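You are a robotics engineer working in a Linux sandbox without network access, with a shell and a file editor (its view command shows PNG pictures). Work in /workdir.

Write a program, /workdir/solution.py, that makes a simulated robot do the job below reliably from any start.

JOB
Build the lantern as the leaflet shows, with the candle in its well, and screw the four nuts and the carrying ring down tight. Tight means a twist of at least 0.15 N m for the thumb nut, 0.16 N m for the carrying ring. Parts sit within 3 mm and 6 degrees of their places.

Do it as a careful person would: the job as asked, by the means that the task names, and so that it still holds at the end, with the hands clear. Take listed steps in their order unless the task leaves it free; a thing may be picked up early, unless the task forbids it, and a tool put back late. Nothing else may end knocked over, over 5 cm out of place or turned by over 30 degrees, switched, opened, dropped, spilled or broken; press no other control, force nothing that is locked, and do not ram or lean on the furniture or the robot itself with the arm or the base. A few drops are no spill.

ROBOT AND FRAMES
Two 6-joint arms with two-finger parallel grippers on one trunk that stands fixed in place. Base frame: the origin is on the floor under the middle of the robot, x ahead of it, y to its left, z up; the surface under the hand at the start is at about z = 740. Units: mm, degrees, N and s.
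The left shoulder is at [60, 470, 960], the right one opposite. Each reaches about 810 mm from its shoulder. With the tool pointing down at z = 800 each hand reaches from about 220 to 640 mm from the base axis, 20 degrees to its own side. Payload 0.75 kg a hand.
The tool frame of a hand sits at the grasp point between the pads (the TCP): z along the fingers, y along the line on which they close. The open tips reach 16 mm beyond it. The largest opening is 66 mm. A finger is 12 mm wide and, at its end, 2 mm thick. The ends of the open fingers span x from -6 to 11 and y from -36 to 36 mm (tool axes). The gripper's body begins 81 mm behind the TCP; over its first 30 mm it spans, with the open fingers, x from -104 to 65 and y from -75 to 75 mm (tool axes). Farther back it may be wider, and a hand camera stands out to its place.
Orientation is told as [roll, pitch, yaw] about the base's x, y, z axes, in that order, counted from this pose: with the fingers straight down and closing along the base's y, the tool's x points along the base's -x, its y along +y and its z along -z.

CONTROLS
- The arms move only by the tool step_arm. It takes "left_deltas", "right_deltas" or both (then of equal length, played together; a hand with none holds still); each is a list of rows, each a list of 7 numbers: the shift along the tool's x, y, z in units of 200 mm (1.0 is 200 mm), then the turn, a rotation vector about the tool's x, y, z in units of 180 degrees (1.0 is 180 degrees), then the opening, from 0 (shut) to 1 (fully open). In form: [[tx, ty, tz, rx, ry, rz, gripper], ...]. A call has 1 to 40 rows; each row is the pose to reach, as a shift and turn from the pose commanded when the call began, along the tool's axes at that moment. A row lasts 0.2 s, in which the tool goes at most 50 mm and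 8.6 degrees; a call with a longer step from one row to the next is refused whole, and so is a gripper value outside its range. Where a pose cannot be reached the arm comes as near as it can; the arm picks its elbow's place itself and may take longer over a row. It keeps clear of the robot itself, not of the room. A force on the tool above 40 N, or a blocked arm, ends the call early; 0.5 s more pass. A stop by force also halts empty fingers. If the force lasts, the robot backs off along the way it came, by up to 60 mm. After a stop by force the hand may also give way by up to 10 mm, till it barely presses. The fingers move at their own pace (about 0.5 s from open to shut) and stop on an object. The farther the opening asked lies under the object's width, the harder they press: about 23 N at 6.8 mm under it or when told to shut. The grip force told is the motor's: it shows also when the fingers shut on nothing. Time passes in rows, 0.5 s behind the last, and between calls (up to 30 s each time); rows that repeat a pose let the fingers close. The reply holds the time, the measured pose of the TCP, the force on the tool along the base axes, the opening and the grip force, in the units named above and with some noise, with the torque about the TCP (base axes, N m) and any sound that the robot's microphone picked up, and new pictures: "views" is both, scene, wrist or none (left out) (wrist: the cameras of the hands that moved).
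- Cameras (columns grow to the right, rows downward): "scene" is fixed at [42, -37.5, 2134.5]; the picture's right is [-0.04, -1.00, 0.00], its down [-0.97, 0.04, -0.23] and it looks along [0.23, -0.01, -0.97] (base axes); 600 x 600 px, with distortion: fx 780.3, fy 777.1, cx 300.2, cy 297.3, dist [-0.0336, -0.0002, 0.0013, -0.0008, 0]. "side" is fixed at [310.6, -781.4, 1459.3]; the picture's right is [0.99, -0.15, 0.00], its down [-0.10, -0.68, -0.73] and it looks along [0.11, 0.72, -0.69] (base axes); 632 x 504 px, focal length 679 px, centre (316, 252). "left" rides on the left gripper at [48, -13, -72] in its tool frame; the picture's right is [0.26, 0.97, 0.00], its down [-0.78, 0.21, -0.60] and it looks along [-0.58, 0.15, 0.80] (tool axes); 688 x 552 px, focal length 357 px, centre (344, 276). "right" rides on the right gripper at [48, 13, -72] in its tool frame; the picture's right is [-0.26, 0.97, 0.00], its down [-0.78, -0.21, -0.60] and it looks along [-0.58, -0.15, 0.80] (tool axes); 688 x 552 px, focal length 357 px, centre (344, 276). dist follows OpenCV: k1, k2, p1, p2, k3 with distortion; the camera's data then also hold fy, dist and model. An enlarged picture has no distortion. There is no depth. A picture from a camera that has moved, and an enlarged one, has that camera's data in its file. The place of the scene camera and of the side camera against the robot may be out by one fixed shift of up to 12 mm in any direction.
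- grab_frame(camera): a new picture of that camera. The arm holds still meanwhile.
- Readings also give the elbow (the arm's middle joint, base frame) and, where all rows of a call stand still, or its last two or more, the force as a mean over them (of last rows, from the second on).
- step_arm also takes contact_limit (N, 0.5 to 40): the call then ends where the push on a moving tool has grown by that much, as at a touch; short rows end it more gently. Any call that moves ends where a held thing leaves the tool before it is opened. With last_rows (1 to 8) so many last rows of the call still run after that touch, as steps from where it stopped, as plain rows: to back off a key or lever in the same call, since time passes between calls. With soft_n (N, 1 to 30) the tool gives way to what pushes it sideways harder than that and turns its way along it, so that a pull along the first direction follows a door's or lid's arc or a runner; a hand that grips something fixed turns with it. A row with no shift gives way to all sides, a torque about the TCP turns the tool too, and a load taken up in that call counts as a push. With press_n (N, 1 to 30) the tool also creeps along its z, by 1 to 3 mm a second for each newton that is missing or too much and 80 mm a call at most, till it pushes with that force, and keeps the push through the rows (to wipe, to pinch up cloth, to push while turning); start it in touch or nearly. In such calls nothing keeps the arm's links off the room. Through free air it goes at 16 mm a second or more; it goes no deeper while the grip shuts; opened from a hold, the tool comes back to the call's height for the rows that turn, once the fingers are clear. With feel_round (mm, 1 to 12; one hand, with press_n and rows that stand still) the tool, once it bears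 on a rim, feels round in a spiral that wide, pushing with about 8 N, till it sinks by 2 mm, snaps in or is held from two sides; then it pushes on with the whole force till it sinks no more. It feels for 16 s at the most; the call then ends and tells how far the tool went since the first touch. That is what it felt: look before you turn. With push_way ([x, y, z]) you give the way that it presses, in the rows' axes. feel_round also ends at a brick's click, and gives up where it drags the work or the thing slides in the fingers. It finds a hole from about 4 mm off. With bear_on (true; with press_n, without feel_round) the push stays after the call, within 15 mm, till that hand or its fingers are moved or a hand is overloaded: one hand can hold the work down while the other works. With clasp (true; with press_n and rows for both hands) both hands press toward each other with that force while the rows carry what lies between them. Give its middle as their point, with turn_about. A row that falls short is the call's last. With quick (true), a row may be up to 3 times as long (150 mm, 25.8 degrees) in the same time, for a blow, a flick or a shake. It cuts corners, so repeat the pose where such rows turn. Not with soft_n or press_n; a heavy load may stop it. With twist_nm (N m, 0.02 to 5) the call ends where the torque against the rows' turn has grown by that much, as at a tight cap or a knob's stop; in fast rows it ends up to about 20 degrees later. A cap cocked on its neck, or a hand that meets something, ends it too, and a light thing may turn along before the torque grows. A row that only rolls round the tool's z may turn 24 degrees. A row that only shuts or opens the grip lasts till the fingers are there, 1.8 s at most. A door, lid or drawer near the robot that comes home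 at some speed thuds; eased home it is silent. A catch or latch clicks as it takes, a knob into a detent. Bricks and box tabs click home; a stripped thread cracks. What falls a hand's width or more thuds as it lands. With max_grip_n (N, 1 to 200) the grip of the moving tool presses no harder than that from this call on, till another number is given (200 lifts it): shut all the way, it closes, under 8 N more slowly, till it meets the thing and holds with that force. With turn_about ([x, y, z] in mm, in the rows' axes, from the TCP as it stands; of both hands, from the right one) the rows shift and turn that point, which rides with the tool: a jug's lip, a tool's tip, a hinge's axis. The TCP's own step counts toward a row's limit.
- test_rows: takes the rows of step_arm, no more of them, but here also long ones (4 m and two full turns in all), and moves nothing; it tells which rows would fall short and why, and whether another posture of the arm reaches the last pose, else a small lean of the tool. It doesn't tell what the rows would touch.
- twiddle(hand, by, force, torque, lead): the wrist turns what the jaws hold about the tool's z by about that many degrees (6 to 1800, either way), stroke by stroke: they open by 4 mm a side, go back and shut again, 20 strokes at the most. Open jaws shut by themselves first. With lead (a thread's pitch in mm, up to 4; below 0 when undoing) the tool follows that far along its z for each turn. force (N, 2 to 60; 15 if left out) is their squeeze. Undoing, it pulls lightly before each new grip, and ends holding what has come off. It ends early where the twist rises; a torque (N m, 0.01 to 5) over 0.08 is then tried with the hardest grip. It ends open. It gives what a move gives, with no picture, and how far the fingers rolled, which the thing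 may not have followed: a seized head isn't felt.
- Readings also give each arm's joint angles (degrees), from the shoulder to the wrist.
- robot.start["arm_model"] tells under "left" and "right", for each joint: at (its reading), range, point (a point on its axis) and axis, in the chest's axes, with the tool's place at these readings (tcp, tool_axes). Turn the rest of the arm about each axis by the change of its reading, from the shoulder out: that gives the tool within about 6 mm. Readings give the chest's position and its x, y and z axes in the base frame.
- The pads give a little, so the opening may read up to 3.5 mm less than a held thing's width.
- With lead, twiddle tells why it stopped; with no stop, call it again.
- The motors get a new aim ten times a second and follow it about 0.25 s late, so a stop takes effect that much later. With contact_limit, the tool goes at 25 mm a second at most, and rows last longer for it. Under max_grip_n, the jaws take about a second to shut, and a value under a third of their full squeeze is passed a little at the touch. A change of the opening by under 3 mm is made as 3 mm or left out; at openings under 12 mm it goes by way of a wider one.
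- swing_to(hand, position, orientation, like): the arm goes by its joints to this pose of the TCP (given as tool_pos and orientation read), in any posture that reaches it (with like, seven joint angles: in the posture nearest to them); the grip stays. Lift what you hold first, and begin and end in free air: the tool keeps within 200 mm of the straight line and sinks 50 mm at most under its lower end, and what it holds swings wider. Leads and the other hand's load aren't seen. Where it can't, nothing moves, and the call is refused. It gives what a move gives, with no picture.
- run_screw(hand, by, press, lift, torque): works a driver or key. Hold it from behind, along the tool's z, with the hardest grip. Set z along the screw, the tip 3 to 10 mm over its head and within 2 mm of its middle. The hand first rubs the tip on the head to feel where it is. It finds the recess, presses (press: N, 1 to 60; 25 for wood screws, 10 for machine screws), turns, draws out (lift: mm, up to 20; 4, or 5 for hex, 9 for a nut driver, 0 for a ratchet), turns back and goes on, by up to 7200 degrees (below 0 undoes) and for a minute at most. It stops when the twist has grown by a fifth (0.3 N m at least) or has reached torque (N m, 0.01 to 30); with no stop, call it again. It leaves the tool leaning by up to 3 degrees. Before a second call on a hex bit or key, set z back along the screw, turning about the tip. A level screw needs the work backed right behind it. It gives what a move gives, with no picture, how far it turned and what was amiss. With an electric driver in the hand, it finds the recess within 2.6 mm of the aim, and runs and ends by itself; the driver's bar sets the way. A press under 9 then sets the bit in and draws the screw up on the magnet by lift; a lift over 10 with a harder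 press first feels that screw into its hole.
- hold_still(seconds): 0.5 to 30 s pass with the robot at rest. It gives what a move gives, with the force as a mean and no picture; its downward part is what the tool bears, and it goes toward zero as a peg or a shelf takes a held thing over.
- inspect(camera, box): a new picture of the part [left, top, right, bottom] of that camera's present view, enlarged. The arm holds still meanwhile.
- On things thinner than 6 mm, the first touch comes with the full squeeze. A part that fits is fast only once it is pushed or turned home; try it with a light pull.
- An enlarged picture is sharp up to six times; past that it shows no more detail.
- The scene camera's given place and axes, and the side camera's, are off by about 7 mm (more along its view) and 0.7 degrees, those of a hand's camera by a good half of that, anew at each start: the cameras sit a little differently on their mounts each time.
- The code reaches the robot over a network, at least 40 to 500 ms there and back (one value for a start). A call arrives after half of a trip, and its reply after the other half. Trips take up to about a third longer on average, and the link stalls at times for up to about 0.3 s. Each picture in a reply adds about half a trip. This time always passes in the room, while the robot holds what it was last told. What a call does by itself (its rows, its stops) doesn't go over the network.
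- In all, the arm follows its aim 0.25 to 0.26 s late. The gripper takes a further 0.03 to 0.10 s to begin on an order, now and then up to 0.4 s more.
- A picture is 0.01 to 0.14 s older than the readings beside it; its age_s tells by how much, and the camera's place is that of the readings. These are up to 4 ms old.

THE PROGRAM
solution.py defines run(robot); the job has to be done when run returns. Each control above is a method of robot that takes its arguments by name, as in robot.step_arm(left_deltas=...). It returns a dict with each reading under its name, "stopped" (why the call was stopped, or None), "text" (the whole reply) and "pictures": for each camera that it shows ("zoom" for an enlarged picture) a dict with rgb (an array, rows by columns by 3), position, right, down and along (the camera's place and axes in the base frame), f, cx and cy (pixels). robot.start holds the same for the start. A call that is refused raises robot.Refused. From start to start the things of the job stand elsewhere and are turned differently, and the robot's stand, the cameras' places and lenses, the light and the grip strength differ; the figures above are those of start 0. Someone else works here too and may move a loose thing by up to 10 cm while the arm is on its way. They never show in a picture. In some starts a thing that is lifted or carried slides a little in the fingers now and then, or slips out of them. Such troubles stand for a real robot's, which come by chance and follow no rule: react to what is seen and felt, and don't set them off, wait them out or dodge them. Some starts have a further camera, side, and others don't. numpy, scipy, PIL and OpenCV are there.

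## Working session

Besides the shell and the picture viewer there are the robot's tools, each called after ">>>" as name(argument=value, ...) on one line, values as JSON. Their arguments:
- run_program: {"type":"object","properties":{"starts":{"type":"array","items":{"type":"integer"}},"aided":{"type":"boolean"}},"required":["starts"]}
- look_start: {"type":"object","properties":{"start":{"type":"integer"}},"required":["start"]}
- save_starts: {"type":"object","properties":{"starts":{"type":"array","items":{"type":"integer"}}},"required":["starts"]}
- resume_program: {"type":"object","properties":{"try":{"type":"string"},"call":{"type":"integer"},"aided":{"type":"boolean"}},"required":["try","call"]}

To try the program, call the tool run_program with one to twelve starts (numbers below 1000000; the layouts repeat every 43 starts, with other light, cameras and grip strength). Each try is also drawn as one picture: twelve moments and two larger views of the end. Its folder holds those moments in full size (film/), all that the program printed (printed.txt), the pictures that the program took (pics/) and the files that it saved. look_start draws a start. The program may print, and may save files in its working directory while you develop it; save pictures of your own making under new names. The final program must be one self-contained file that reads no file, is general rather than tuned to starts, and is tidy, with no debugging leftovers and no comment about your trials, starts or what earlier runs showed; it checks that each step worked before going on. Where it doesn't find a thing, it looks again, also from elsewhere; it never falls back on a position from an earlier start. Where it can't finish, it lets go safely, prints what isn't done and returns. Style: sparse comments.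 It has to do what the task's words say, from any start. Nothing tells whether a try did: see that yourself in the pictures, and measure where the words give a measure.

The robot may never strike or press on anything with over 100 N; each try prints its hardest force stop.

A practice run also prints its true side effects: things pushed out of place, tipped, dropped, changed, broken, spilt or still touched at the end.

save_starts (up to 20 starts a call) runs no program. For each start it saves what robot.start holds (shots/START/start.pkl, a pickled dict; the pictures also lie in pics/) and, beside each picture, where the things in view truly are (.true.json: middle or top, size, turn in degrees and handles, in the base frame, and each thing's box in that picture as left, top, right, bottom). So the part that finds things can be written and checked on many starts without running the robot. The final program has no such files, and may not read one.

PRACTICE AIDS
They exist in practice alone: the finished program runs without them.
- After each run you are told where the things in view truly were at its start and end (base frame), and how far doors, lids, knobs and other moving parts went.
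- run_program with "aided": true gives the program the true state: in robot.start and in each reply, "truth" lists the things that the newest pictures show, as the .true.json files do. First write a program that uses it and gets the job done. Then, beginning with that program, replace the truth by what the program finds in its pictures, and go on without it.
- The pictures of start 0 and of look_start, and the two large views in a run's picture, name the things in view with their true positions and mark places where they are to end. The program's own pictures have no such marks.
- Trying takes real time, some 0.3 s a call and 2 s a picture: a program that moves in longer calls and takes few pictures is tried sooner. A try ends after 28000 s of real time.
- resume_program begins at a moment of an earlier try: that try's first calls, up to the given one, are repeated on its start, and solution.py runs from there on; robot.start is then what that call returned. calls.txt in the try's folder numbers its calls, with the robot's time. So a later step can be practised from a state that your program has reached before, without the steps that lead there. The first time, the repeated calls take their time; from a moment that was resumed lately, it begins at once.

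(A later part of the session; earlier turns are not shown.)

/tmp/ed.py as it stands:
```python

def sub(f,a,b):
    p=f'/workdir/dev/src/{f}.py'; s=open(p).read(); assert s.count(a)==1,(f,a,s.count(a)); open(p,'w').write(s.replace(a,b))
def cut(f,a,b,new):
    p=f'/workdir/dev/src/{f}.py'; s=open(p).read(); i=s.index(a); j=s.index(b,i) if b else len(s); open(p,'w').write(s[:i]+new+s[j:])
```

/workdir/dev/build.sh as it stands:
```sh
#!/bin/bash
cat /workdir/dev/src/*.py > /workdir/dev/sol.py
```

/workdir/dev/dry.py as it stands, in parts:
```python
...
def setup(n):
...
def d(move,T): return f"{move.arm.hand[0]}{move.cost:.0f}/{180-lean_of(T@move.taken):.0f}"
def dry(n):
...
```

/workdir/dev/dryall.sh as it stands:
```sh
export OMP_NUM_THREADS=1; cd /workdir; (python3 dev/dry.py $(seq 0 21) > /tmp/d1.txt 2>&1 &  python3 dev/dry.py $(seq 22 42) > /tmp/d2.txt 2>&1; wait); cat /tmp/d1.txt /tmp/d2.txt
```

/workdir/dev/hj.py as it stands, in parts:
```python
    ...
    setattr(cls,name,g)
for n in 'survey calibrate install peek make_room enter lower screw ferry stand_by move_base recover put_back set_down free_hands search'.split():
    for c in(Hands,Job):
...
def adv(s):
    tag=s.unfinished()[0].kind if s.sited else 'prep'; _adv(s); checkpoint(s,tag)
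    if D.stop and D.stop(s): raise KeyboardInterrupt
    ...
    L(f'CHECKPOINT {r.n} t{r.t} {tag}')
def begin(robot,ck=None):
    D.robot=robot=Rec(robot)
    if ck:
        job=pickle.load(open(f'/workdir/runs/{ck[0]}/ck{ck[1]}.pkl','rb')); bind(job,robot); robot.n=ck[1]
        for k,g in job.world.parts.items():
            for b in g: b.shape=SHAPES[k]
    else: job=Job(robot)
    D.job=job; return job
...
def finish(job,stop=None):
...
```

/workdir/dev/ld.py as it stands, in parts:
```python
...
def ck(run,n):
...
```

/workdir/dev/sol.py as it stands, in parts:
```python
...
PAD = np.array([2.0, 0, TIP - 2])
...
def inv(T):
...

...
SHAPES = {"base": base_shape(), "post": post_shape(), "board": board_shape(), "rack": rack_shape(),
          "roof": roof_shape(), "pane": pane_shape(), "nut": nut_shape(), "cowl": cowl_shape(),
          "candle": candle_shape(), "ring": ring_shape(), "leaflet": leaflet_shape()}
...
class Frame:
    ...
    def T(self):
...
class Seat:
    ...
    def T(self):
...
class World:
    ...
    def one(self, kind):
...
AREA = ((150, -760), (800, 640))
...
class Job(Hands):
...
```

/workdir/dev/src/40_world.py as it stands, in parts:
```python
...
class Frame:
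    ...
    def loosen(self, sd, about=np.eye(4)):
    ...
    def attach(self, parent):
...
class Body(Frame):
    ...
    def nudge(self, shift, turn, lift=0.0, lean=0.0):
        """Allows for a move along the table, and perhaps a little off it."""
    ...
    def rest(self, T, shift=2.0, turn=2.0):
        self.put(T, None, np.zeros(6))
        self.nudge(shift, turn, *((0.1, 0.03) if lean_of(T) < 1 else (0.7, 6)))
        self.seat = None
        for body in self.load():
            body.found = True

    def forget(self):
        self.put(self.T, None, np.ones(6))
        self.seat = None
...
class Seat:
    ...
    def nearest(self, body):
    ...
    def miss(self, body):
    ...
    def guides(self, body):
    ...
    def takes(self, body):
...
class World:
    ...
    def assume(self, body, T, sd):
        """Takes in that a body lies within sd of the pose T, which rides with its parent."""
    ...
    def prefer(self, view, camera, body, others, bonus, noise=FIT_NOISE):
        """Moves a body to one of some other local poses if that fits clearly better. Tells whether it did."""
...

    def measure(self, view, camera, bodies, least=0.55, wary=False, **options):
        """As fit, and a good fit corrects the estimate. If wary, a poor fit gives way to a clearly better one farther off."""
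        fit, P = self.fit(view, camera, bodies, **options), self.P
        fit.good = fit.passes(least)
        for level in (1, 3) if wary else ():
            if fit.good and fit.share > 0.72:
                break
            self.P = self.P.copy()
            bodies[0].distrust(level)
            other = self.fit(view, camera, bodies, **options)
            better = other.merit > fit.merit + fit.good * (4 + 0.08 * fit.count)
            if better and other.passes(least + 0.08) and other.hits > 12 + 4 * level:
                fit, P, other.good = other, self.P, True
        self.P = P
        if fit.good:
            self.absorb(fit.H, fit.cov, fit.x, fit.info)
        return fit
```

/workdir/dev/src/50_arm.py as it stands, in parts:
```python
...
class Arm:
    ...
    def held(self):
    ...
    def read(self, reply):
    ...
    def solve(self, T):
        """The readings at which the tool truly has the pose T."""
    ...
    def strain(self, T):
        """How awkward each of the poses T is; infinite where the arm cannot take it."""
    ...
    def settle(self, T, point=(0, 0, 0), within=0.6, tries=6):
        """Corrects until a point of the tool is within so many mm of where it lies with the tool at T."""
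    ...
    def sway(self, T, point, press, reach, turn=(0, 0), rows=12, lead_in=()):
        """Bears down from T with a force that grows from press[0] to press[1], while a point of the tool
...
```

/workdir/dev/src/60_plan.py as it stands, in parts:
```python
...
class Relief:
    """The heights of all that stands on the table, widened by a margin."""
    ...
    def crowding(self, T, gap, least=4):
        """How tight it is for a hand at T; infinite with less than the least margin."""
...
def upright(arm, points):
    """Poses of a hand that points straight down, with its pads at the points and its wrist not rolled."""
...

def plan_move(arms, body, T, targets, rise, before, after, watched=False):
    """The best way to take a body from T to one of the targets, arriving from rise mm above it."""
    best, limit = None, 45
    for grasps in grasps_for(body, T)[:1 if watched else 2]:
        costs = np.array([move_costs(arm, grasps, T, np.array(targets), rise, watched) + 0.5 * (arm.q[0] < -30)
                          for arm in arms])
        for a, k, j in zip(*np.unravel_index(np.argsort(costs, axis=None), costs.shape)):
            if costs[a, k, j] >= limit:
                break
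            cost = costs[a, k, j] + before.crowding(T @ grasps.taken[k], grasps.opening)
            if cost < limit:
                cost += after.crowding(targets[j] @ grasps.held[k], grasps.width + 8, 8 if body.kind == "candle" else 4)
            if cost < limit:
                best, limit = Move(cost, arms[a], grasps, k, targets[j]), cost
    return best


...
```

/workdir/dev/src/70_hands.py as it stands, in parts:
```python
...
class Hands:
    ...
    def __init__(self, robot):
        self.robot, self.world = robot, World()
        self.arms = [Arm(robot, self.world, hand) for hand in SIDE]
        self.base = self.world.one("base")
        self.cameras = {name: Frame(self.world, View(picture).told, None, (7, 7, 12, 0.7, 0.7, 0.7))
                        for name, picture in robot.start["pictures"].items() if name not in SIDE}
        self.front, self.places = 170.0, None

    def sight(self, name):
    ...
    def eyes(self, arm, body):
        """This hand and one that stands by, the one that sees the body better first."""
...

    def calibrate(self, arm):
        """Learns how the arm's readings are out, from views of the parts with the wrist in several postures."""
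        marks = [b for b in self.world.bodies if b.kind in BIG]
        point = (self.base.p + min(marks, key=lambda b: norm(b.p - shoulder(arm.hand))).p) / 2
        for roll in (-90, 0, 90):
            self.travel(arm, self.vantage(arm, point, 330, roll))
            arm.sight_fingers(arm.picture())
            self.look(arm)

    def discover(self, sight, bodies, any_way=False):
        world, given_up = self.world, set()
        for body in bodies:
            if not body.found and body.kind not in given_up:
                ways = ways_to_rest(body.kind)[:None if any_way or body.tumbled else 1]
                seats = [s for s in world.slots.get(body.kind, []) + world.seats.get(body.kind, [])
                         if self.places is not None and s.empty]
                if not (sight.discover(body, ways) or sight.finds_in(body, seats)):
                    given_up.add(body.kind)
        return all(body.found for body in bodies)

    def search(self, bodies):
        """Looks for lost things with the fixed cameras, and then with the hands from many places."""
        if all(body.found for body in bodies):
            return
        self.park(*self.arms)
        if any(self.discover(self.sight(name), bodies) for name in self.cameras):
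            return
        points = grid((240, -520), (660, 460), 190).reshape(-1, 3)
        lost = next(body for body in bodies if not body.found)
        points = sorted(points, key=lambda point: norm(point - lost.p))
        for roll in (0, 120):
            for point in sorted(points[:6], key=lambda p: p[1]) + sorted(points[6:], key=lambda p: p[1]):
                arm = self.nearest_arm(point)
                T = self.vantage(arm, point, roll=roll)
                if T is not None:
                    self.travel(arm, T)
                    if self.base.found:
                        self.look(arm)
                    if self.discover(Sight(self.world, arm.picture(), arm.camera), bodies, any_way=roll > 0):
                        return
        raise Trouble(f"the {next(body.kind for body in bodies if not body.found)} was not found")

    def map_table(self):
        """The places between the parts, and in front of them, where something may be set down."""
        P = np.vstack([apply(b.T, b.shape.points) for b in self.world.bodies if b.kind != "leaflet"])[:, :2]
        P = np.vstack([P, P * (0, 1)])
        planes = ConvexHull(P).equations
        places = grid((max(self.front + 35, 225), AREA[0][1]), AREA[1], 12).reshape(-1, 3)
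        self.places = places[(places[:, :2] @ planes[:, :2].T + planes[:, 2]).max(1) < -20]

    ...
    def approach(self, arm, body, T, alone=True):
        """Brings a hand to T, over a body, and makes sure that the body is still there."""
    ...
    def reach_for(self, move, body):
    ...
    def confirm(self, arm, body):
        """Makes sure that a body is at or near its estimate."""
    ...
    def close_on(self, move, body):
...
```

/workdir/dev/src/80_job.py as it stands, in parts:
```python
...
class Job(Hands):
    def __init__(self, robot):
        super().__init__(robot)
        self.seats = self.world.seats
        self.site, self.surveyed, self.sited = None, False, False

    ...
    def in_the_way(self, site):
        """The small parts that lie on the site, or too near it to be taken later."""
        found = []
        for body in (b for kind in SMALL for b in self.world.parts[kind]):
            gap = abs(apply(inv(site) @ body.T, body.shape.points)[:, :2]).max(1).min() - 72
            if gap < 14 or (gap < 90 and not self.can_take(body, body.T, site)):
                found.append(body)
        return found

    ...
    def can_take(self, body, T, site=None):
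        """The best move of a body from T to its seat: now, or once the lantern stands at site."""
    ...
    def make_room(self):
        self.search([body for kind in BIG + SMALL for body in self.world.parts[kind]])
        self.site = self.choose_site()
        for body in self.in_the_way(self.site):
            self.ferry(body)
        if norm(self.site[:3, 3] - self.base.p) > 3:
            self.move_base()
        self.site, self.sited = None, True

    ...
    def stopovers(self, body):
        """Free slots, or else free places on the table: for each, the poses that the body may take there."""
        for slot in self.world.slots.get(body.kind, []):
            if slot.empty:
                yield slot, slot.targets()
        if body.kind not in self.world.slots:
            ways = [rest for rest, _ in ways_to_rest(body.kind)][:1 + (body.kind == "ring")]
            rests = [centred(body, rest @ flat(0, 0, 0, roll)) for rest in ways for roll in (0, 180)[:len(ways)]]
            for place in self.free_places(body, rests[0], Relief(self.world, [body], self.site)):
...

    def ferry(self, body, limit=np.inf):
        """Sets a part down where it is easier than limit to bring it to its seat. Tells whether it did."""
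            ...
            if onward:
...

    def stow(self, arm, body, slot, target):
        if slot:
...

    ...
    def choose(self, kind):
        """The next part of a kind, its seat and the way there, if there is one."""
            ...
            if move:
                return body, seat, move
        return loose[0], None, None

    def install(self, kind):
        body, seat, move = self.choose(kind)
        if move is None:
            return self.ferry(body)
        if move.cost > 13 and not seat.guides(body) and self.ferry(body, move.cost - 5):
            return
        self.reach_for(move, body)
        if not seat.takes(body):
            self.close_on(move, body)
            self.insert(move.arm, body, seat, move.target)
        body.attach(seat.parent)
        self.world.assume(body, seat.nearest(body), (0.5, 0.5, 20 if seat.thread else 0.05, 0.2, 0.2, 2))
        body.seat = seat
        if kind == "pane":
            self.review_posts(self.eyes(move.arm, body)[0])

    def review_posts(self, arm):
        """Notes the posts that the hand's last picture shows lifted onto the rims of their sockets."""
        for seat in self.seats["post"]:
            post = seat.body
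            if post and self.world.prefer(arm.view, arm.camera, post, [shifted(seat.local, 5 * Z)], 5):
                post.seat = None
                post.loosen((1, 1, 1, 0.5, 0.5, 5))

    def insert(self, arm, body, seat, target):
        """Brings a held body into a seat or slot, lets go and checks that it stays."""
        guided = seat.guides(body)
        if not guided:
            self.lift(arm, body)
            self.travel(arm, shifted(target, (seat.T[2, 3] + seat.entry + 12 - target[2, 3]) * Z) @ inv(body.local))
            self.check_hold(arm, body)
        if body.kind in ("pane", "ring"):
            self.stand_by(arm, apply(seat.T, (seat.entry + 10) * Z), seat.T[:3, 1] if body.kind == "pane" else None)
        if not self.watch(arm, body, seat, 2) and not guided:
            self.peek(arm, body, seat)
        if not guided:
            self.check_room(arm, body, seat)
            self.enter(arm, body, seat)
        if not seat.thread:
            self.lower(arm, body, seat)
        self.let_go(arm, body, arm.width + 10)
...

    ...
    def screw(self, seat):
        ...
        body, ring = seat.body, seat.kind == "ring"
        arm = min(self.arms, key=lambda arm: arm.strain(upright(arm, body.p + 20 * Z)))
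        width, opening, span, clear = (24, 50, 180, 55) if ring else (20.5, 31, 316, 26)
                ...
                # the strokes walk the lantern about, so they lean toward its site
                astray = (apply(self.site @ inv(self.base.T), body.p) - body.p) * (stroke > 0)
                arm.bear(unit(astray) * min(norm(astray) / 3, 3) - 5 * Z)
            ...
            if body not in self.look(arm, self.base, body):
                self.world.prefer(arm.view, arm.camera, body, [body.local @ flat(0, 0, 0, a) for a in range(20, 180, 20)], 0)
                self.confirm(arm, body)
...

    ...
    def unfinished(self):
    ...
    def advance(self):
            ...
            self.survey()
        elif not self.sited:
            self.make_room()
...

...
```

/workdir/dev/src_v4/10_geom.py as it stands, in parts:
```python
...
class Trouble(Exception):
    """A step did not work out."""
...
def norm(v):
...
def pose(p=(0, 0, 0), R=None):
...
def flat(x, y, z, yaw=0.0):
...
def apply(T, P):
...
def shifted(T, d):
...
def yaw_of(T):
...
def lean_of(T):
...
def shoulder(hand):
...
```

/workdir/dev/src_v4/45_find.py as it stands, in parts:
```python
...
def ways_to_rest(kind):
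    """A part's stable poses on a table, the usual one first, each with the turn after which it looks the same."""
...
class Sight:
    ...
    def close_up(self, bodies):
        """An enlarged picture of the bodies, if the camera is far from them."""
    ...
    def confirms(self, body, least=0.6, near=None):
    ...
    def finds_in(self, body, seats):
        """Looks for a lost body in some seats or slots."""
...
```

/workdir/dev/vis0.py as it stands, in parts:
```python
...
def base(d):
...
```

```bash
cd /workdir && for d in runs/027_*/; do echo "== $d"; tail -n 4 $d/printed.txt | cut -c1-200; done; grep -n "DISCOVER ring" runs/027_*/log.txt | cut -c1-200 | head -40
```

```text
== runs/027_start0/
#1657 t2480 trouble in ferry: the ring cannot be brought to its place
#1659 t2480 trouble in ferry: the ring cannot be brought to its place
Not done: a ring is not in its place
NOT DONE ring t2480 [0.21, 0.22, 0.13, 0.16, 0.19, 0.18, 0.22, 0.21, 0.16, 0.2, 0.2, 0.2, 0.2, 0.22, 0.29]
== runs/027_start10/
#48 t100 trouble in ferry: the nut was not grasped
#1281 t2487 trouble in ferry: the ring has moved
The lantern is built.
DONE t2854 [0.23, 0.22, 0.24, 0.17, 0.21, 0.24, 0.2, 0.23, 0.2, 0.2, 0.23, 0.26, 0.24]
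== runs/027_start19/
#1731 t2701 trouble in install: the arm was stopped on its way
#1943 t3034 trouble in screw: the ring is not where it was
The lantern is built.
DONE t3093 [0.13, 0.16, 0.16, 0.16, 0.2, 0.2, 0.18, 0.22, 0.17, 0.18, 0.21, 0.22, 0.2, 0.2, 0.21, 0.24, 0.17, 0.22, 0.22, 0.27, 0.26, 0.28]
== runs/027_start28/
#452 t736 trouble in ferry: the pane was not grasped
#1241 t1904 trouble in install: the ring has moved
The lantern is built.
DONE t2142 [0.23, 0.21, 0.25, 0.26, 0.27, 0.28, 0.22, 0.27, 0.3, 0.28]
== runs/027_start29/
The lantern is built.
DONE t2278 [0.24, 0.23, 0.25, 0.26, 0.26, 0.28, 0.2, 0.21, 0.25, 0.28, 0.27]
== runs/027_start32/
#172 t318 trouble in lower: the post was not seen in the hand
#222 t424 trouble in install: the candle is not where it was
The lantern is built.
DONE t2246 [0.22, 0.22, 0.27, 0.27, 0.24, 0.25, 0.27, 0.24, 0.25, 0.24]
== runs/027_start5/
#1160 t1708 trouble in ferry: the ring cannot be brought to its place
#1162 t1708 trouble in ferry: the ring cannot be brought to its place
Not done: a ring is not in its place
NOT DONE ring t1708 [0.26, 0.25, 0.26, 0.25, 0.24, 0.24, 0.26, 0.24, 0.26, 0.2, 0.2, 0.24]
== runs/027_start6/
#375 t622 trouble in ferry: the post cannot be brought to its place
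#377 t622 trouble in ferry: the post cannot be brought to its place
Not done: a post is not in its place; a pane is not in its place; a roof is not in its place; a cowl is not in its place; a nut is not in its place; a nut is not in its place; a nut is not in its plac
NOT DONE post t622 []
runs/027_start0/log.txt:14:  DISCOVER ring True [262.0, 3.0, 748.0] ring:0.93/128
runs/027_start0/log.txt:1770:  DISCOVER ring False [392.0, 232.0, 748.0] ring:0.47/38! ring:0.41/75!
runs/027_start0/log.txt:1775:    DISCOVER ring False [658.0, -458.0, 748.0] ring:0.24/122!
runs/027_start0/log.txt:1776:    DISCOVER ring True [762.0, 511.0, 747.0] ring:0.59/29! ring:0.66/50
runs/027_start10/log.txt:14:  DISCOVER ring False [161.0, -438.0, 748.0] ring:0.24/88! ring:0.36/58! ring:0.54/24!
runs/027_start10/log.txt:15:  DISCOVER ring True [580.0, -412.0, 748.0] ring:0.38/114! ring:0.92/119
runs/027_start19/log.txt:14:  DISCOVER ring True [309.0, -273.0, 749.0] ring:0.92/105
runs/027_start19/log.txt:1864:    DISCOVER ring True [312.0, -291.0, 749.0] ring:0.89/114
runs/027_start19/log.txt:1904:    DISCOVER ring True [364.0, -370.0, 748.0] ring:0.90/113
runs/027_start19/log.txt:2117:  DISCOVER ring False [752.0, 458.0, 748.0] ring:0.45/65!
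runs/027_start28/log.txt:14:  DISCOVER ring False [195.0, 55.0, 748.0] ring:0.22/108! ring:0.16/129! ring:0.18/129!
runs/027_start28/log.txt:15:  DISCOVER ring True [462.0, -343.0, 748.0] ring:0.92/118
runs/027_start29/log.txt:14:  DISCOVER ring True [369.0, -439.0, 749.0] ring:0.93/129
runs/027_start32/log.txt:14:  DISCOVER ring True [260.0, -258.0, 748.0] ring:0.89/131
runs/027_start5/log.txt:14:  DISCOVER ring True [293.0, -199.0, 748.0] ring:0.91/123
runs/027_start6/log.txt:14:  DISCOVER ring False [210.0, 60.0, 748.0] ring:0.18/128! ring:0.20/109! ring:0.19/109!
runs/027_start6/log.txt:15:  DISCOVER ring True [418.0, -142.0, 748.0] ring:0.91/117
```

```bash
cd /workdir && sed -n 1725,1780p runs/027_start0/log.txt | grep -v '^#' | cut -c1-220; echo ----; cat runs/027_start19/printed.txt | cut -c1-150; cat runs/027_start0/printed.txt | head -20 | cut -c1-150
```

```text
  TIGHTEN 0.290
  LOOK r v1627 base+:0.59/162 ring:0.47/106! | miss [-0.1, -0.4, 0.8, 0.2, -0.0, 0.0]  B[300.0, -16.0, 819.0] y170 t0
  LOOK r v1628 base+:0.59/164 ring:0.49/105! | miss [-0.1, -0.4, 0.8, 0.2, -0.0, -0.0] 
  DISCOVER ring False [392.0, 232.0, 748.0] ring:0.47/38! ring:0.41/75!
  TROUBLE the ring is not where it was
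> install ring
  > search 
    DISCOVER ring False [658.0, -458.0, 748.0] ring:0.24/122!
    DISCOVER ring True [762.0, 511.0, 747.0] ring:0.59/29! ring:0.66/50
  > ferry ring
    TROUBLE the ring cannot be brought to its place
> recover
  > free_hands
----
#330 t556 trouble in install: the pane does not sit in its place
#1702 t2651 trouble in ferry: the ring is not in the fingers
#1731 t2701 trouble in install: the arm was stopped on its way
#1943 t3034 trouble in screw: the ring is not where it was
The lantern is built.
DONE t3093 [0.13, 0.16, 0.16, 0.16, 0.2, 0.2, 0.18, 0.22, 0.17, 0.18, 0.21, 0.22, 0.2, 0.2, 0.21, 0.24, 0.17, 0.22, 0.22, 0.27, 0.26, 0.28]
#217 t386 trouble in install: the candle is not where it was
#1420 t2150 trouble in install: the ring has moved
#1628 t2470 trouble in screw: the ring is not where it was
#1635 t2480 trouble in ferry: the ring cannot be brought to its place
#1637 t2480 trouble in ferry: the ring cannot be brought to its place
#1639 t2480 trouble in ferry: the ring cannot be brought to its place
#1641 t2480 trouble in ferry: the ring cannot be brought to its place
#1643 t2480 trouble in ferry: the ring cannot be brought to its place
#1645 t2480 trouble in ferry: the ring cannot be brought to its place
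#1647 t2480 trouble in ferry: the ring cannot be brought to its place
#1649 t2480 trouble in ferry: the ring cannot be brought to its place
#1651 t2480 trouble in ferry: the ring cannot be brought to its place
#1653 t2480 trouble in ferry: the ring cannot be brought to its place
#1655 t2480 trouble in ferry: the ring cannot be brought to its place
#1657 t2480 trouble in ferry: the ring cannot be brought to its place
#1659 t2480 trouble in ferry: the ring cannot be brought to its place
Not done: a ring is not in its place
NOT DONE ring t2480 [0.21, 0.22, 0.13, 0.16, 0.19, 0.18, 0.22, 0.21, 0.16, 0.2, 0.2, 0.2, 0.2, 0.22, 0.29]
```

```bash
cd /workdir && cat > /tmp/e2.py <<'EOF'
exec(open('/tmp/ed.py').read())
J='80_job'
sub(J,"self.site, self.surveyed, self.sited = None, False, False","self.surveyed, self.site, self.home = False, None, None")
sub(J,"self.site, self.sited = None, True","self.site, self.home = None, self.base.T")
sub(J,"elif not self.sited:","elif self.home is None:")
sub(J,"apply(self.site @ inv(self.base.T), body.p)","apply(self.home @ inv(self.base.T), body.p)")
sub(J,"if gap < 14 or (gap < 90","if gap < 25 or (gap < 90")
cut(J,"    def install(self, kind):","    def insert(self",'''    def install(self, kind):
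        body, seat, move = self.choose(kind)
        if seat is None:
            return self.ferry(body)
        if move is None:
            self.press_home(body, seat)
        elif move.cost > 13 and not seat.guides(body) and self.ferry(body, move.cost - 5):
            return
        else:
            self.reach_for(move, body)
            if not seat.takes(body):
                self.close_on(move, body)
                self.insert(move.arm, body, seat, move.target)
        body.attach(seat.parent)
        self.world.assume(body, seat.nearest(body), (0.5, 0.5, 20 if seat.thread else 0.05, 0.2, 0.2, 2))
        body.seat = seat
        if kind == "pane":
            self.review_posts(self.eyes(move.arm, body)[0], body)

    def review_posts(self, arm, pane):
        """Notes the posts beside a pane that the hand's last picture shows lifted onto the rims of their sockets."""
        for seat in self.seats["post"]:
            post = seat.body
            beside = post and norm(post.p - pane.p) < 60
            if beside and self.world.prefer(arm.view, arm.camera, post, [shifted(seat.local, 5 * Z)], 5):
                post.seat = None
                post.loosen((0.5, 0.5, 3, 0.5, 0.5, 5))

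    def press_home(self, post, seat):
        """Works a post that cannot be grasped into its socket, with the fingertips on its top."""
        arm = self.best_arm(apply(seat.T, 120 * Z))

        def above(height):
            return upright(arm, apply(post.T, (122 + height) * Z)) @ pose(-3 * X)

        arm.opening = 13
        self.approach(arm, post, above(50))
        for _ in range(4):
            if seat.takes(post):
                return
            arm.settle(above(25), PAD, 1.2, 3)
            arm.move(above(3), step=8)
            arm.sway(above(0), PAD, (2, 6), (1, 3), (0, 7), 18)
            arm.move(above(50), step=15)
            self.base.nudge(1.5, 1)
            post.loosen((0.5, 0.5, 3, 0.5, 0.5, 3))
            self.confirm(arm, post)
        raise Trouble("the post did not go home")

''')
sub(J,"""                return body, seat, move
        return loose[0], None, None""","""                return body, seat, move
            if kind == "post" and seat.guides(body) and abs(seat.miss(body)[2]) < 8:
                return body, seat, None
        return loose[0], None, None""")
sub(J,"arm = min(self.arms, key=lambda arm: arm.strain(upright(arm, body.p + 20 * Z)))","arm = self.best_arm(body.p + 20 * Z)")
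H='70_hands'
sub(H,"    def calibrate(self, arm):",'''    def best_arm(self, point):
        return min(self.arms, key=lambda arm: arm.strain(upright(arm, point)))

    def calibrate(self, arm):''')
sub(H,"self.front, self.places = 170.0, None","self.front, self.area, self.places = 170.0, AREA, None")
cut(H,"    def discover(self, sight","    def search(self",'''    def discover(self, sight, bodies, any_way=False):
        """Looks for the lost ones of some bodies in a picture: in a seat that they were near, on the table, in other seats."""
        world, given_up = self.world, set()
        for body in bodies:
            if not body.found and body.kind not in given_up:
                last, ways = body.T, ways_to_rest(body.kind)[:None if any_way or body.tumbled else 1]
                seats = [s for s in world.slots.get(body.kind, []) + world.seats.get(body.kind, [])
                         if self.places is not None and s.empty]
                near = [s for s in seats if norm(s.T[:3, 3] - body.p) < 30]
                if not (sight.finds_in(body, near) or sight.discover(body, ways, self.area)
                        or sight.finds_in(body, [s for s in seats if s not in near])):
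                    body.local = last
                    given_up.add(body.kind)
        return all(body.found for body in bodies)

''')
sub(H,"""        P = np.vstack([P, P * (0, 1)])
""","""        self.area = np.maximum(P.min(0) - 130, AREA[0]), np.minimum(P.max(0) + 130, AREA[1])
        P = np.vstack([P, P * (0, 1)])
""")
F='45_find'
sub(F,"""            body.found = True
            if self.confirms(body, 0.7):""","""            body.found = True
            if body.kind == "ring":
                self.world.rewind(self.close_up([body]), self.camera, body)
            if self.confirms(body, 0.7):""")
sub('40_world',"    def measure(self",'''    def rewind(self, view, camera, body):
        """Turns a body's estimate about its axis to where it fits best."""
        body.loosen((0, 0, 0, 0, 0, 8))
        self.prefer(view, camera, body, [body.local @ flat(0, 0, 0, yaw) for yaw in range(20, 180, 20)], 0)

    def measure(self''')
sub(J,"self.world.prefer(arm.view, arm.camera, body, [body.local @ flat(0, 0, 0, a) for a in range(20, 180, 20)], 0)","self.world.rewind(arm.view, arm.camera, body)")
EOF
python3 /tmp/e2.py && sed -i 's/if s.sited else/if s.home is not None else/' dev/hj.py && python3 - <<'EOF'
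p='/workdir/dev/hj.py'; s=open(p).read()
s=s.replace("""        for k,g in job.world.parts.items():
            for b in g: b.shape=SHAPES[k]
    else: job=Job(robot)""","""        upgrade(job)
    else: job=Job(robot)""")
s=s.replace("def begin(robot,ck=None):","""def upgrade(job):
    for k,g in job.world.parts.items():
        for b in g:
            b.shape=SHAPES[k]
            if not hasattr(b,'pinch'): b.pinch=None
    for d in(job.world.seats,job.world.slots):
        for g in d.values():
            for s in g: s.leeway=6.0 if s.kind=='pane' else 2.9
    if not hasattr(job,'home'): job.home=job.base.T if job.sited else None
    if not hasattr(job,'area'): job.area=AREA
    return job
def begin(robot,ck=None):""")
s=s.replace("make_room enter","make_room press_home enter")
open(p,'w').write(s)
p='/workdir/dev/ld.py'; s=open(p).read()
s=s.replace("""    for k,g in job.world.parts.items():
        for b in g: b.shape=SHAPES[k]
    return job""","    return upgrade(job)")
open(p,'w').write(s)
EOF
bash dev/build.sh && time python3 dev/dry.py 7 41
```

```text
7: B390,91,0 c8 post:r9/39 post:r11/46 FAIL Trouble('the post cannot be brought to its place') 1s
41: f-cowl B370,-25,0 c9 post:r8/22 w270/0.9 w310/0.8 w230/0.8 pane:l20/46 w230/0.8 w230/0.6 4s
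real	0m5.740s
user	0m5.322s
sys	0m0.311s
```

```bash
cd /workdir && cat > /tmp/t7.py <<'EOF'
import sys; sys.path.insert(0,'/workdir/dev')
from dry import *
for n in (7,41):
    job=setup(n)
    for b in job.world.bodies: print(b.kind,np.round(b.p),round(yaw_of(b.T)),[int(norm((b.p-shoulder(h))[:2])) for h in SIDE])
    print()
EOF
python3 /tmp/t7.py; ls shots/7/pics; bash dev/dryall.sh
```

```text
base [471. 101. 740.] 14 [552, 703]
post [630. -80. 750.] 0 [792, 690]
post [560. -80. 750.] -90 [743, 634]
post [ 560. -150.  750.] 0 [796, 593]
post [ 630. -150.  750.] 90 [842, 653]
board [ 595. -115.  740.] 0 [792, 642]
rack [555. 250. 740.] 0 [541, 873]
roof [ 672. -277.  740.] -91 [965, 641]
pane [480. 250. 746.] 90 [474, 833]
pane [530. 250. 746.] 90 [518, 859]
pane [580. 250. 746.] 90 [564, 888]
pane [630. 250. 746.] 90 [610, 918]
nut [ 399. -177.  740.] -128 [730, 448]
nut [601.  51. 740.] 150 [684, 751]
nut [ 571. -240.  740.] -95 [874, 560]
nut [ 446. -235.  740.] 88 [803, 451]
cowl [389. 287. 740.] 2 [376, 825]
candle [647. 124. 740.] -161 [681, 835]
ring [ 414. -127.  754.] 108 [694, 493]
leaflet [740. 150. 740.] 0 [751, 920]

base [571.   5. 740.] 107 [690, 697]
post [ 630. -130.  750.] 0 [827, 663]
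post [ 560. -130.  750.] -90 [781, 604]
post [ 560. -200.  750.] 0 [836, 568]
post [ 630. -200.  750.] 90 [879, 630]
board [ 595. -165.  740.] 0 [830, 615]
rack [555. 200. 740.] 0 [563, 833]
roof [ 433. -312.  740.] 167 [866, 405]
pane [480. 200. 746.] 90 [499, 790]
pane [530. 200. 746.] 90 [542, 818]
pane [580. 200. 746.] 90 [585, 848]
pane [630. 200. 746.] 90 [630, 879]
nut [ 460. -142.  740.] 140 [731, 517]
nut [ 456. -192.  740.] -139 [771, 483]
nut [ 645. -281.  740.] 64 [951, 614]
nut [ 564. -275.  740.] -168 [899, 540]
cowl [418.   4. 740.] 139 [587, 594]
candle [598. 343. 740.] -109 [552, 974]
ring [339. 232. 754.] -54 [366, 755]
leaflet [740. 100. 740.] 0 [774, 887]

000_left.json
000_left.png
000_left.true.json
000_right.json
000_right.png
000_right.true.json
000_scene.json
000_scene.png
000_scene.true.json
000_side.json
000_side.png
000_side.true.json
0: f-nut f-nut B300,-27,0 c5 pane:l12/39 w230/0.9 w270/0.8 w270/0.9 w310/0.8 w230/0.7 9s
1: f-ring B290,-11,0 c5 w270/0.8 w270/0.9 w270/0.9 w310/0.8 w230/0.5 10s
2: f-nut B300,-3,75 c5 w270/0.9 w270/0.9 w270/0.8 w270/0.7 f-ring w230/0.7 12s
3: f-nut B290,-32,0 c5 pane:l12/39 w230/0.9 w270/0.8 w270/0.9 w310/0.8 f-ring w230/0.4 12s
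4: f-candle B330,26,0 c6 post:r9/31 w270/0.7 w270/0.9 w270/0.9 w310/0.8 nut:r10/39 w230/0.7 7s
5: f-cowl B270,-9,0 c6 w270/0.8 w270/0.7 w270/0.9 w270/0.9 f-ring w230/0.6 12s
6: f-candle f-nut f-ring B320,13,0 c7 w270/0.7 w270/0.9 w270/0.9 w310/0.8 nut:r9/39 w230/0.5 10s
7: B390,91,0 c8 post:r9/39 post:r11/46 FAIL Trouble('the post cannot be brought to its place') 1s
8: f-nut B330,10,0 c4 w270/0.7 w270/0.9 w270/0.9 w310/0.8 w230/0.8 8s
9: f-ring B290,-3,0 c4 w270/0.8 w310/0.7 w270/0.9 w270/0.9 w230/0.5 10s
10: f-nut f-candle w270/0.9 w360/0.6 w310/0.7 w230/0.8 f-ring w230/0.8 13s
11: f-ring B310,-21,75 c8 f-candle w270/0.9 w230/0.8 w270/0.8 w270/0.8 w230/0.6 11s
12: B290,-29,0 c6 pane:l12/39 w230/0.9 w270/0.8 w270/0.9 w230/0.7 f-ring w230/0.7 10s
13: f-cowl B310,-81,0 c8 f-candle pane:r8/22 w270/0.9 w270/0.9 w270/0.8 w230/0.8 w270/0.8 13s
14: f-nut f-nut f-ring B330,-10,0 c7 w270/0.7 pane:l9/31 w230/0.8 w270/0.9 w310/0.8 w230/0.5 10s
15: B320,18,0 c6 w270/0.7 w270/0.9 w270/0.9 w310/0.8 w230/0.8 8s
16: f-nut B290,-13,0 c6 w270/0.8 w310/0.8 w270/0.9 w270/0.9 f-ring w230/0.5 14s
17: f-nut B340,-52,75 c9 pane:l11/39 w230/0.9 w270/0.9 w270/0.8 pane:l9/31 w230/0.8 nut:r10/39 w230/0.6 7s
18: f-candle f-nut B280,-60,0 c5 w270/0.9 w270/0.8 w270/0.9 w310/0.8 f-ring w270/0.7 15s
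19: f-candle pane:r7/22 w230/0.8 pane:r10/39 w230/0.8 w230/0.8 w230/0.8 w230/0.3 10s
20: f-cowl f-nut f-ring B290,-11,0 c7 w270/0.8 w270/0.9 w270/0.9 w310/0.8 w230/0.7 13s
21: f-nut B320,12,0 c4 w270/0.7 w270/0.9 w270/0.9 w310/0.8 w230/0.6 8s
22: f-nut f-nut B290,-42,0 c7 pane:r14/39 w230/0.8 w270/0.8 w270/0.9 w310/0.8 w230/0.7 12s
23: f-cowl B320,-119,75 c5 f-candle w270/0.8 w270/0.9 w270/0.9 pane:l9/22 w230/0.8 f-ring w230/0.6 14s
24: f-cowl f-nut B290,-15,0 c6 w270/0.8 w270/0.9 w270/0.9 w310/0.8 w230/0.5 12s
25: f-nut B290,-13,0 c5 w270/0.8 w270/0.9 w270/0.9 w310/0.8 ring:r19/14 w230/0.5 9s
26: f-ring B310,-21,75 c5 w270/0.9 w230/0.8 w270/0.8 w270/0.8 w230/0.8 10s
27: f-nut B310,-3,75 c5 w270/0.8 w270/0.8 w270/0.9 w270/0.9 ring:l18/26 w230/0.8 11s
28: B410,-136,75 c8 f-candle pane:r16/31 w230/0.9 pane:l17/46 w230/0.8 pane:l21/46 w230/0.9 f-pane pane:r17/31 w230/0.8 cowl:l9/39 nut:r8/39 nut:r10/39 w230/0.0 7s
29: f-nut f-nut f-ring B340,-84,0 c4 f-candle pane:r11/31 w230/0.8 w270/0.9 w230/0.8 pane:l8/31 w230/0.9 w230/0.5 15s
30: f-ring B290,-32,0 c4 f-candle pane:l12/39 w230/0.9 w270/0.8 w270/0.9 w310/0.8 w230/0.5 11s
31: B320,-20,0 c5 w270/0.7 w270/0.9 w310/0.8 pane:l10/31 w230/0.8 f-cowl w230/0.7 7s
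32: B290,-22,0 c4 w270/0.8 pane:l9/31 w230/0.8 w270/0.9 w310/0.8 w230/0.6 8s
33: f-cowl f-nut f-nut f-ring B310,-18,75 c7 w270/0.9 w270/0.9 w270/0.8 w270/0.8 w230/0.3 13s
34: f-cowl B290,-8,0 c5 w270/0.8 w270/0.9 w270/0.9 w310/0.8 w230/0.7 9s
35: f-candle f-nut B320,22,0 c6 post:r7/22 w270/0.7 w270/0.9 w270/0.9 w310/0.8 w230/0.6 10s
36: B300,-18,0 c5 w270/0.8 pane:l9/31 w230/0.8 w270/0.9 w310/0.8 w230/0.7 8s
37: f-candle f-nut f-nut f-ring B310,-22,75 c5 w270/0.8 w230/0.8 w270/0.9 w270/0.8 w230/0.6 13s
38: f-nut f-nut B300,-28,0 c9 pane:l12/39 w230/0.9 w270/0.8 w270/0.9 w310/0.8 w230/0.7 12s
39: f-nut f-nut B300,13,60 c6 w270/0.9 w270/0.9 w270/0.8 w270/0.9 f-ring w230/0.8 15s
40: f-nut f-nut B310,-95,60 c7 f-candle w270/0.9 w270/0.9 w270/0.9 w270/0.9 f-ring w230/0.7 16s
41: f-cowl B370,-25,0 c9 post:r8/22 w270/0.9 w310/0.8 w230/0.8 pane:l20/46 w230/0.8 w230/0.6 5s
42: f-nut B290,2,0 c4 w270/0.8 w310/0.7 w270/0.9 w270/0.9 f-ring w230/0.7 14s
```

View /workdir/shots/7/pics/000_scene.png

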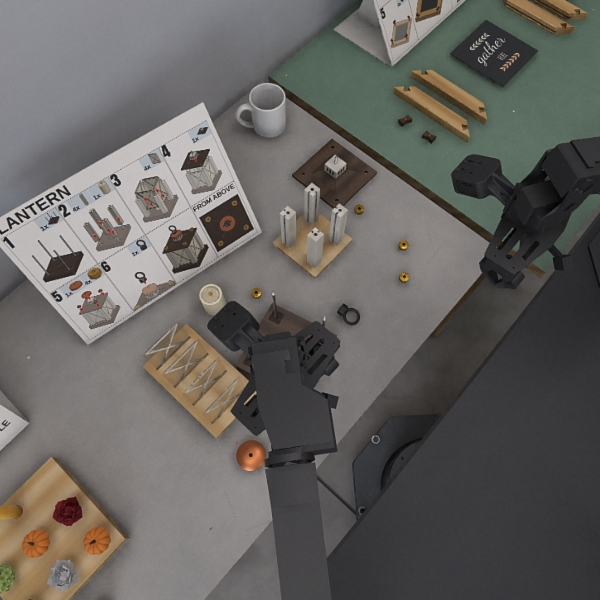

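```bash
cd /workdir && cat > /tmp/t7.py <<'EOF'
import sys; sys.path.insert(0,'/workdir/dev')
import dry
from dry import *
J=[]
_s=dry.setup
def su(n): J.append(_s(n)); return J[-1]
dry.setup=su
dry.dry(7)
job=J[0]
for b in job.world.parts['post']:
    print(np.round(b.p),round(yaw_of(b.T)),b.seat is not None)
    if b.seat is None:
        g=GRASPS['post']
        for arm in job.arms:
            P=b.T@g.taken; s=arm.strain(P); s2=arm.strain(shifted(P,50*Z)); rel=Relief(job.world,[b])
            for k in np.argsort(s)[:6]:
                if np.isfinite(s[k]): print('  ',arm.hand,k,round(s[k],1),round(s2[k],1),round(180-lean_of(P[k])),np.round(apply(g.held[k],PAD)),rel.crowding(P[k],g.opening),np.round(arm.solve(P[k])))
EOF
python3 /tmp/t7.py
```

```text
Traceback (most recent call last):
  File "/tmp/t7.py", line 5, in <module>
    _s=dry.setup
       ^^^^^^^^^
AttributeError: 'function' object has no attribute 'setup'
```

```bash
cd /workdir && sed -i 's/^import dry$/import dry as dr/; s/dry\.setup/dr.setup/g; s/dry\.dry/dr.dry/' /tmp/t7.py && python3 /tmp/t7.py
```

```text
7: B390,91,0 c8 post:r9/39 post:r11/46 FAIL Trouble('the post cannot be brought to its place') 1s
[630. -80. 750.] 0 False
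   right 29 3.0 3.3 39 [ 0.  0. 62.] 0 [  42.   61.   43.  -33.   50. -122.]
   right 8 3.0 3.3 39 [ 0.  0. 62.] 0 [ 42.  62.  41. -33.  51.  57.]
   right 73 3.1 3.5 39 [ 0.  0. 78.] 0 [  42.   60.   42.  -33.   51. -123.]
   right 52 3.1 3.5 39 [ 0.  0. 78.] 0 [ 42.  61.  41. -32.  52.  56.]
   right 117 3.2 3.8 39 [ 0.  0. 95.] 0 [  42.   59.   41.  -32.   53. -125.]
   right 96 3.2 3.8 39 [ 0.  0. 95.] 0 [ 42.  59.  40. -31.  54.  54.]
[340. 141. 759.] -90 True
[340.  41. 759.] 0 True
[440.  41. 759.] 90 True
```

```bash
cd /workdir && cat > /tmp/e3.py <<'EOF'
exec(open('/tmp/ed.py').read())
J='80_job'
sub(J,"""        if body.kind not in self.world.slots:
""","""        if body.kind != "pane":
""")
sub(J,'"""Free slots, or else free places on the table:','"""Free slots, and then free places on the table:')
EOF
python3 /tmp/e3.py; bash dev/build.sh; python3 dev/dry.py 7
```

```text
7: B390,91,0 c8 post:r9/39 post:r11/46 f-post f-candle w310/0.7 w270/0.9 w270/0.9 w230/0.8 roof:r8/31 nut:r7/31 w230/0.8 8s
```

```bash
cd /workdir && cat > /tmp/e4.py <<'EOF'
exec(open('/tmp/ed.py').read())
J='80_job'
cut(J,"    def ferry(self","    def stow(self",'''    def ferries(self, body, margin):
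        """Moves to stopovers, each with its slot and the cost of going on from there to the part's seat."""
        before, after, options = Relief(self.world, [body]), Relief(self.world, [body], self.site), []
        for slot, targets in self.stopovers(body):
            if body.kind == "ring":
                targets = [T for T in targets if T[2, :3] @ body.T[2, :3] > 0.5]
                targets = [T for T in targets if self.can_take(body, T, self.site)] or targets * (margin == 0)
            move = targets and plan_move(self.arms, body, body.T, targets, 30, before, after, margin=margin)
            onward = move and self.can_take(body, move.target, self.site)
            if onward or (move and margin == 0):
                options.append((move, slot, onward.cost if onward else 60))
            if len(options) >= 4:
                break
        return options

    def ferry(self, body, limit=np.inf):
        """Sets a part down where it is easier than limit to bring it to its seat. Tells whether it did."""
        options = [option for option in self.ferries(body, 4) if option[2] < limit]
        if not options and limit < np.inf:
            return False
        options = options or self.ferries(body, 0)
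        if not options:
            body.forget()
            raise Trouble(f"the {body.kind} cannot be brought to its place")
        move, slot, _ = min(options, key=lambda option: 0.5 * option[0].cost + option[2])
        self.reach_for(move, body)
        self.close_on(move, body)
        self.stow(move.arm, body, slot, move.target)
        return True

''')
P='60_plan'
sub(P,"before, after, watched=False):","before, after, watched=False, margin=4):")
sub(P,"before.crowding(T @ grasps.taken[k], grasps.opening)\n","before.crowding(T @ grasps.taken[k], grasps.opening, margin)\n")
EOF
python3 /tmp/e4.py; bash dev/build.sh; cat > /tmp/t5.py <<'EOF'
import sys; sys.path.insert(0,'/workdir/dev')
from ld import *
job=ck('027_start5',1134)
b=job.world.one('ring'); print(b.middle,job.base.p,yaw_of(job.base.T),b.T.round(2))
for m in (4,2,0):
    t=time.time(); o=job.ferries(b,m); print(m,[(round(x[0].cost,1),x[0].width,round(180-lean_of(b.T@x[0].taken)),round(x[2],1)) for x in o],time.time()-t)
EOF
python3 /tmp/t5.py
```

```text
[ 304.72 -189.59  747.85] [289.58 -76.19 740.09] -121.0155740346364 [[   0.72    0.18    0.67  289.76]
 [   0.69   -0.19   -0.7  -173.9 ]
 [   0.      0.97   -0.26  753.61]
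 [   0.      0.      0.      1.  ]]
4 [(np.float64(5.9), 6, 23, np.float64(12.4)), (np.float64(5.9), 6, 23, np.float64(12.3)), (np.float64(5.9), 6, 23, np.float64(12.0)), (np.float64(5.9), 6, 23, np.float64(12.2))] 2.1886842250823975
2 [(np.float64(5.9), 6, 23, np.float64(12.4)), (np.float64(5.9), 6, 23, np.float64(12.3)), (np.float64(5.9), 6, 23, np.float64(12.0)), (np.float64(5.9), 6, 23, np.float64(12.2))] 2.274366855621338
0 [(np.float64(5.9), 6, 23, np.float64(12.4)), (np.float64(5.9), 6, 23, np.float64(12.3)), (np.float64(5.9), 6, 23, np.float64(12.0)), (np.float64(5.9), 6, 23, np.float64(12.2))] 2.317437171936035
```

```bash
cd /workdir && W=200 dev/lg 027_start5 1125 1145 | head -24; ls runs/027_start5/*.pkl | sort -V | tail -3
```

```text
1130 TIGHTEN 0.245
1132 LOOK r v1133 base+:0.72/209 nut:0.82/55 | miss [0.2,0.4,-1.6,0.7,1,0] true [360,-59,893] z887.0 y-126 t0 B[291,-76,819] y59 t0
1134 CHECKPOINT 1134 t1681.2 nut
1134 > install ring
1134 > search 
1134 > ferry ring
1134 PLAN ring right cost 5.9 tilt 23/22 camz 0.37 w6 spot [-14,-0,33] to [346,-345,754]
1136 LOOK r v1137 base+:0.89/61 ring:0.91/78 | at [302.2,-190.8,750.2] y68 
1136 TROUBLE the ring has moved
1136 > install ring
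1136 > search 
1136 > ferry ring
1136 TROUBLE the ring cannot be brought to its place
1136 > recover
1136 > free_hands
1138 > install ring
1138 > search 
1138 > ferry ring
1138 TROUBLE the ring cannot be brought to its place
1138 > recover
1138 > free_hands
1138 > install ring
1138 > search 
1138 > ferry ring
runs/027_start5/ck892.pkl
runs/027_start5/ck910.pkl
runs/027_start5/ck1134.pkl
```

```bash
cd /workdir && cat > solution.py <<'EOF'
import sys; sys.path.insert(0,'/workdir/dev')
from hj import *
def run(robot):
    job=begin(robot,ck=("027_start19",361))
    for p in job.world.parts['post']:
        if p.seat is None: p.loosen((0.5,0.5,3,0.5,0.5,0))
    _pm=sol.plan_move
    sol.plan_move=lambda arms,body,*a,**k: None if body.kind=='post' else _pm(arms,body,*a,**k)
    finish(job,stop=lambda j:j.unfinished()[0].kind!='post')
EOF
```

```text
(no output)
```

>>> resume_program(try="027_start19", call=361, aided=true)

```text
start 19: the program ran to its end; ended at 1487 s after 475 calls; force stops 0; side effects: none; picture: runs/029_start19/film.png
truly, at the start (base frame, mm): lantern base middle [319.0, -122.0, 819.0], turned 69.0 degrees; grooved corner post middle [460.0, -230.0, 810.0], turned -90.0 degrees; lantern pane middle [380.0, 100.0, 803.0], turned -90.0 degrees; grooved corner post middle [530.0, -230.0, 810.0], turned 0.0 degrees; lantern pane middle [430.0, 100.0, 803.0], turned -90.0 degrees; grooved corner post middle [460.0, -300.0, 810.0], turned 0.0 degrees; lantern pane middle [480.0, 100.0, 803.0], turned -90.0 degrees; grooved corner post middle [530.0, -300.0, 810.0], turned 90.0 degrees; lantern pane middle [530.0, 100.0, 803.0], turned -90.0 degrees; flameless pillar candle middle [535.0, 254.0, 778.0], turned -99.0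 degrees; lantern roof middle [464.0, -415.0, 774.0], turned -86.0 degrees; copper cowl middle [261.0, 131.0, 748.0], turned -179.0 degrees; thumb nut middle [260.0, -369.0, 746.0], turned -137.0 degrees; thumb nut middle [392.0, -314.0, 746.0], turned 11.0 degrees; thumb nut middle [322.0, 13.0, 746.0], turned 41.0 degrees; thumb nut middle [271.0, 35.0, 746.0], turned 48.0 degrees
truly, at the end (base frame, mm): lantern base middle [324.0, -119.0, 819.0], turned 70.0 degrees; grooved corner post middle [294.0, -55.0, 819.0], turned -109.0 degrees; lantern pane middle [373.0, -138.0, 821.0], turned 68.0 degrees; grooved corner post middle [261.0, -149.0, 819.0], turned -20.0 degrees; lantern pane middle [430.0, 100.0, 803.0], turned -90.0 degrees; grooved corner post middle [354.0, -183.0, 819.0], turned 69.0 degrees; lantern pane middle [480.0, 100.0, 803.0], turned -90.0 degrees; grooved corner post middle [389.0, -89.0, 824.0], turned 177.0 degrees; lantern pane middle [530.0, 100.0, 803.0], turned -90.0 degrees; flameless pillar candle middle [324.0, -120.0, 797.0], turned -89.0 degrees; lantern roof middle [464.0, -415.0, 774.0], turned -86.0 degrees; copper cowl middle [261.0, 131.0, 748.0], turned -179.0 degrees; thumb nut middle [260.0, -369.0, 746.0], turned -137.0 degrees; thumb nut middle [392.0, -314.0, 746.0], turned 11.0 degrees; thumb nut middle [322.0, 13.0, 746.0], turned 41.0 degrees; thumb nut middle [271.0, 35.0, 746.0], turned 48.0 degrees
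#390 t666 trouble in press_home: the post did not go home
#422 t724 trouble in press_home: the post did not go home
#454 t781 trouble in press_home: the post did not go home
#481 t833 trouble in press_home: the post did not go home
#512 t889 trouble in press_home: the post did not go home
#543 t945 trouble in press_home: the post did not go home
#574 t1001 trouble in press_home: the post did not go home
#605 t1058 trouble in press_home: the post did not go home
#636 t1114 trouble in press_home: the post did not go home
#666 t1169 trouble in press_home: the post did not go home
#683 t1202 trouble in press_home: the post has moved
#711 t1248 trouble in press_home: the post did not go home
#742 t1306 trouble in press_home: the post did not go home
#773 t1364 trouble in press_home: the post did not go home
#804 t1422 trouble in press_home: the post did not go home
#835 t1480 trouble in press_home: the post did not go home
Not done: a post is not in its place; a pane is not in its place; a pane is not in its place; a pane is not in its place; a roof is not in its place; a cowl is not in its place; a nut is not in its place; a nut is not in its place; a nut is not in its place; a nut is not in its place; a ring is not in its place
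NOT DONE post t1487 []
```

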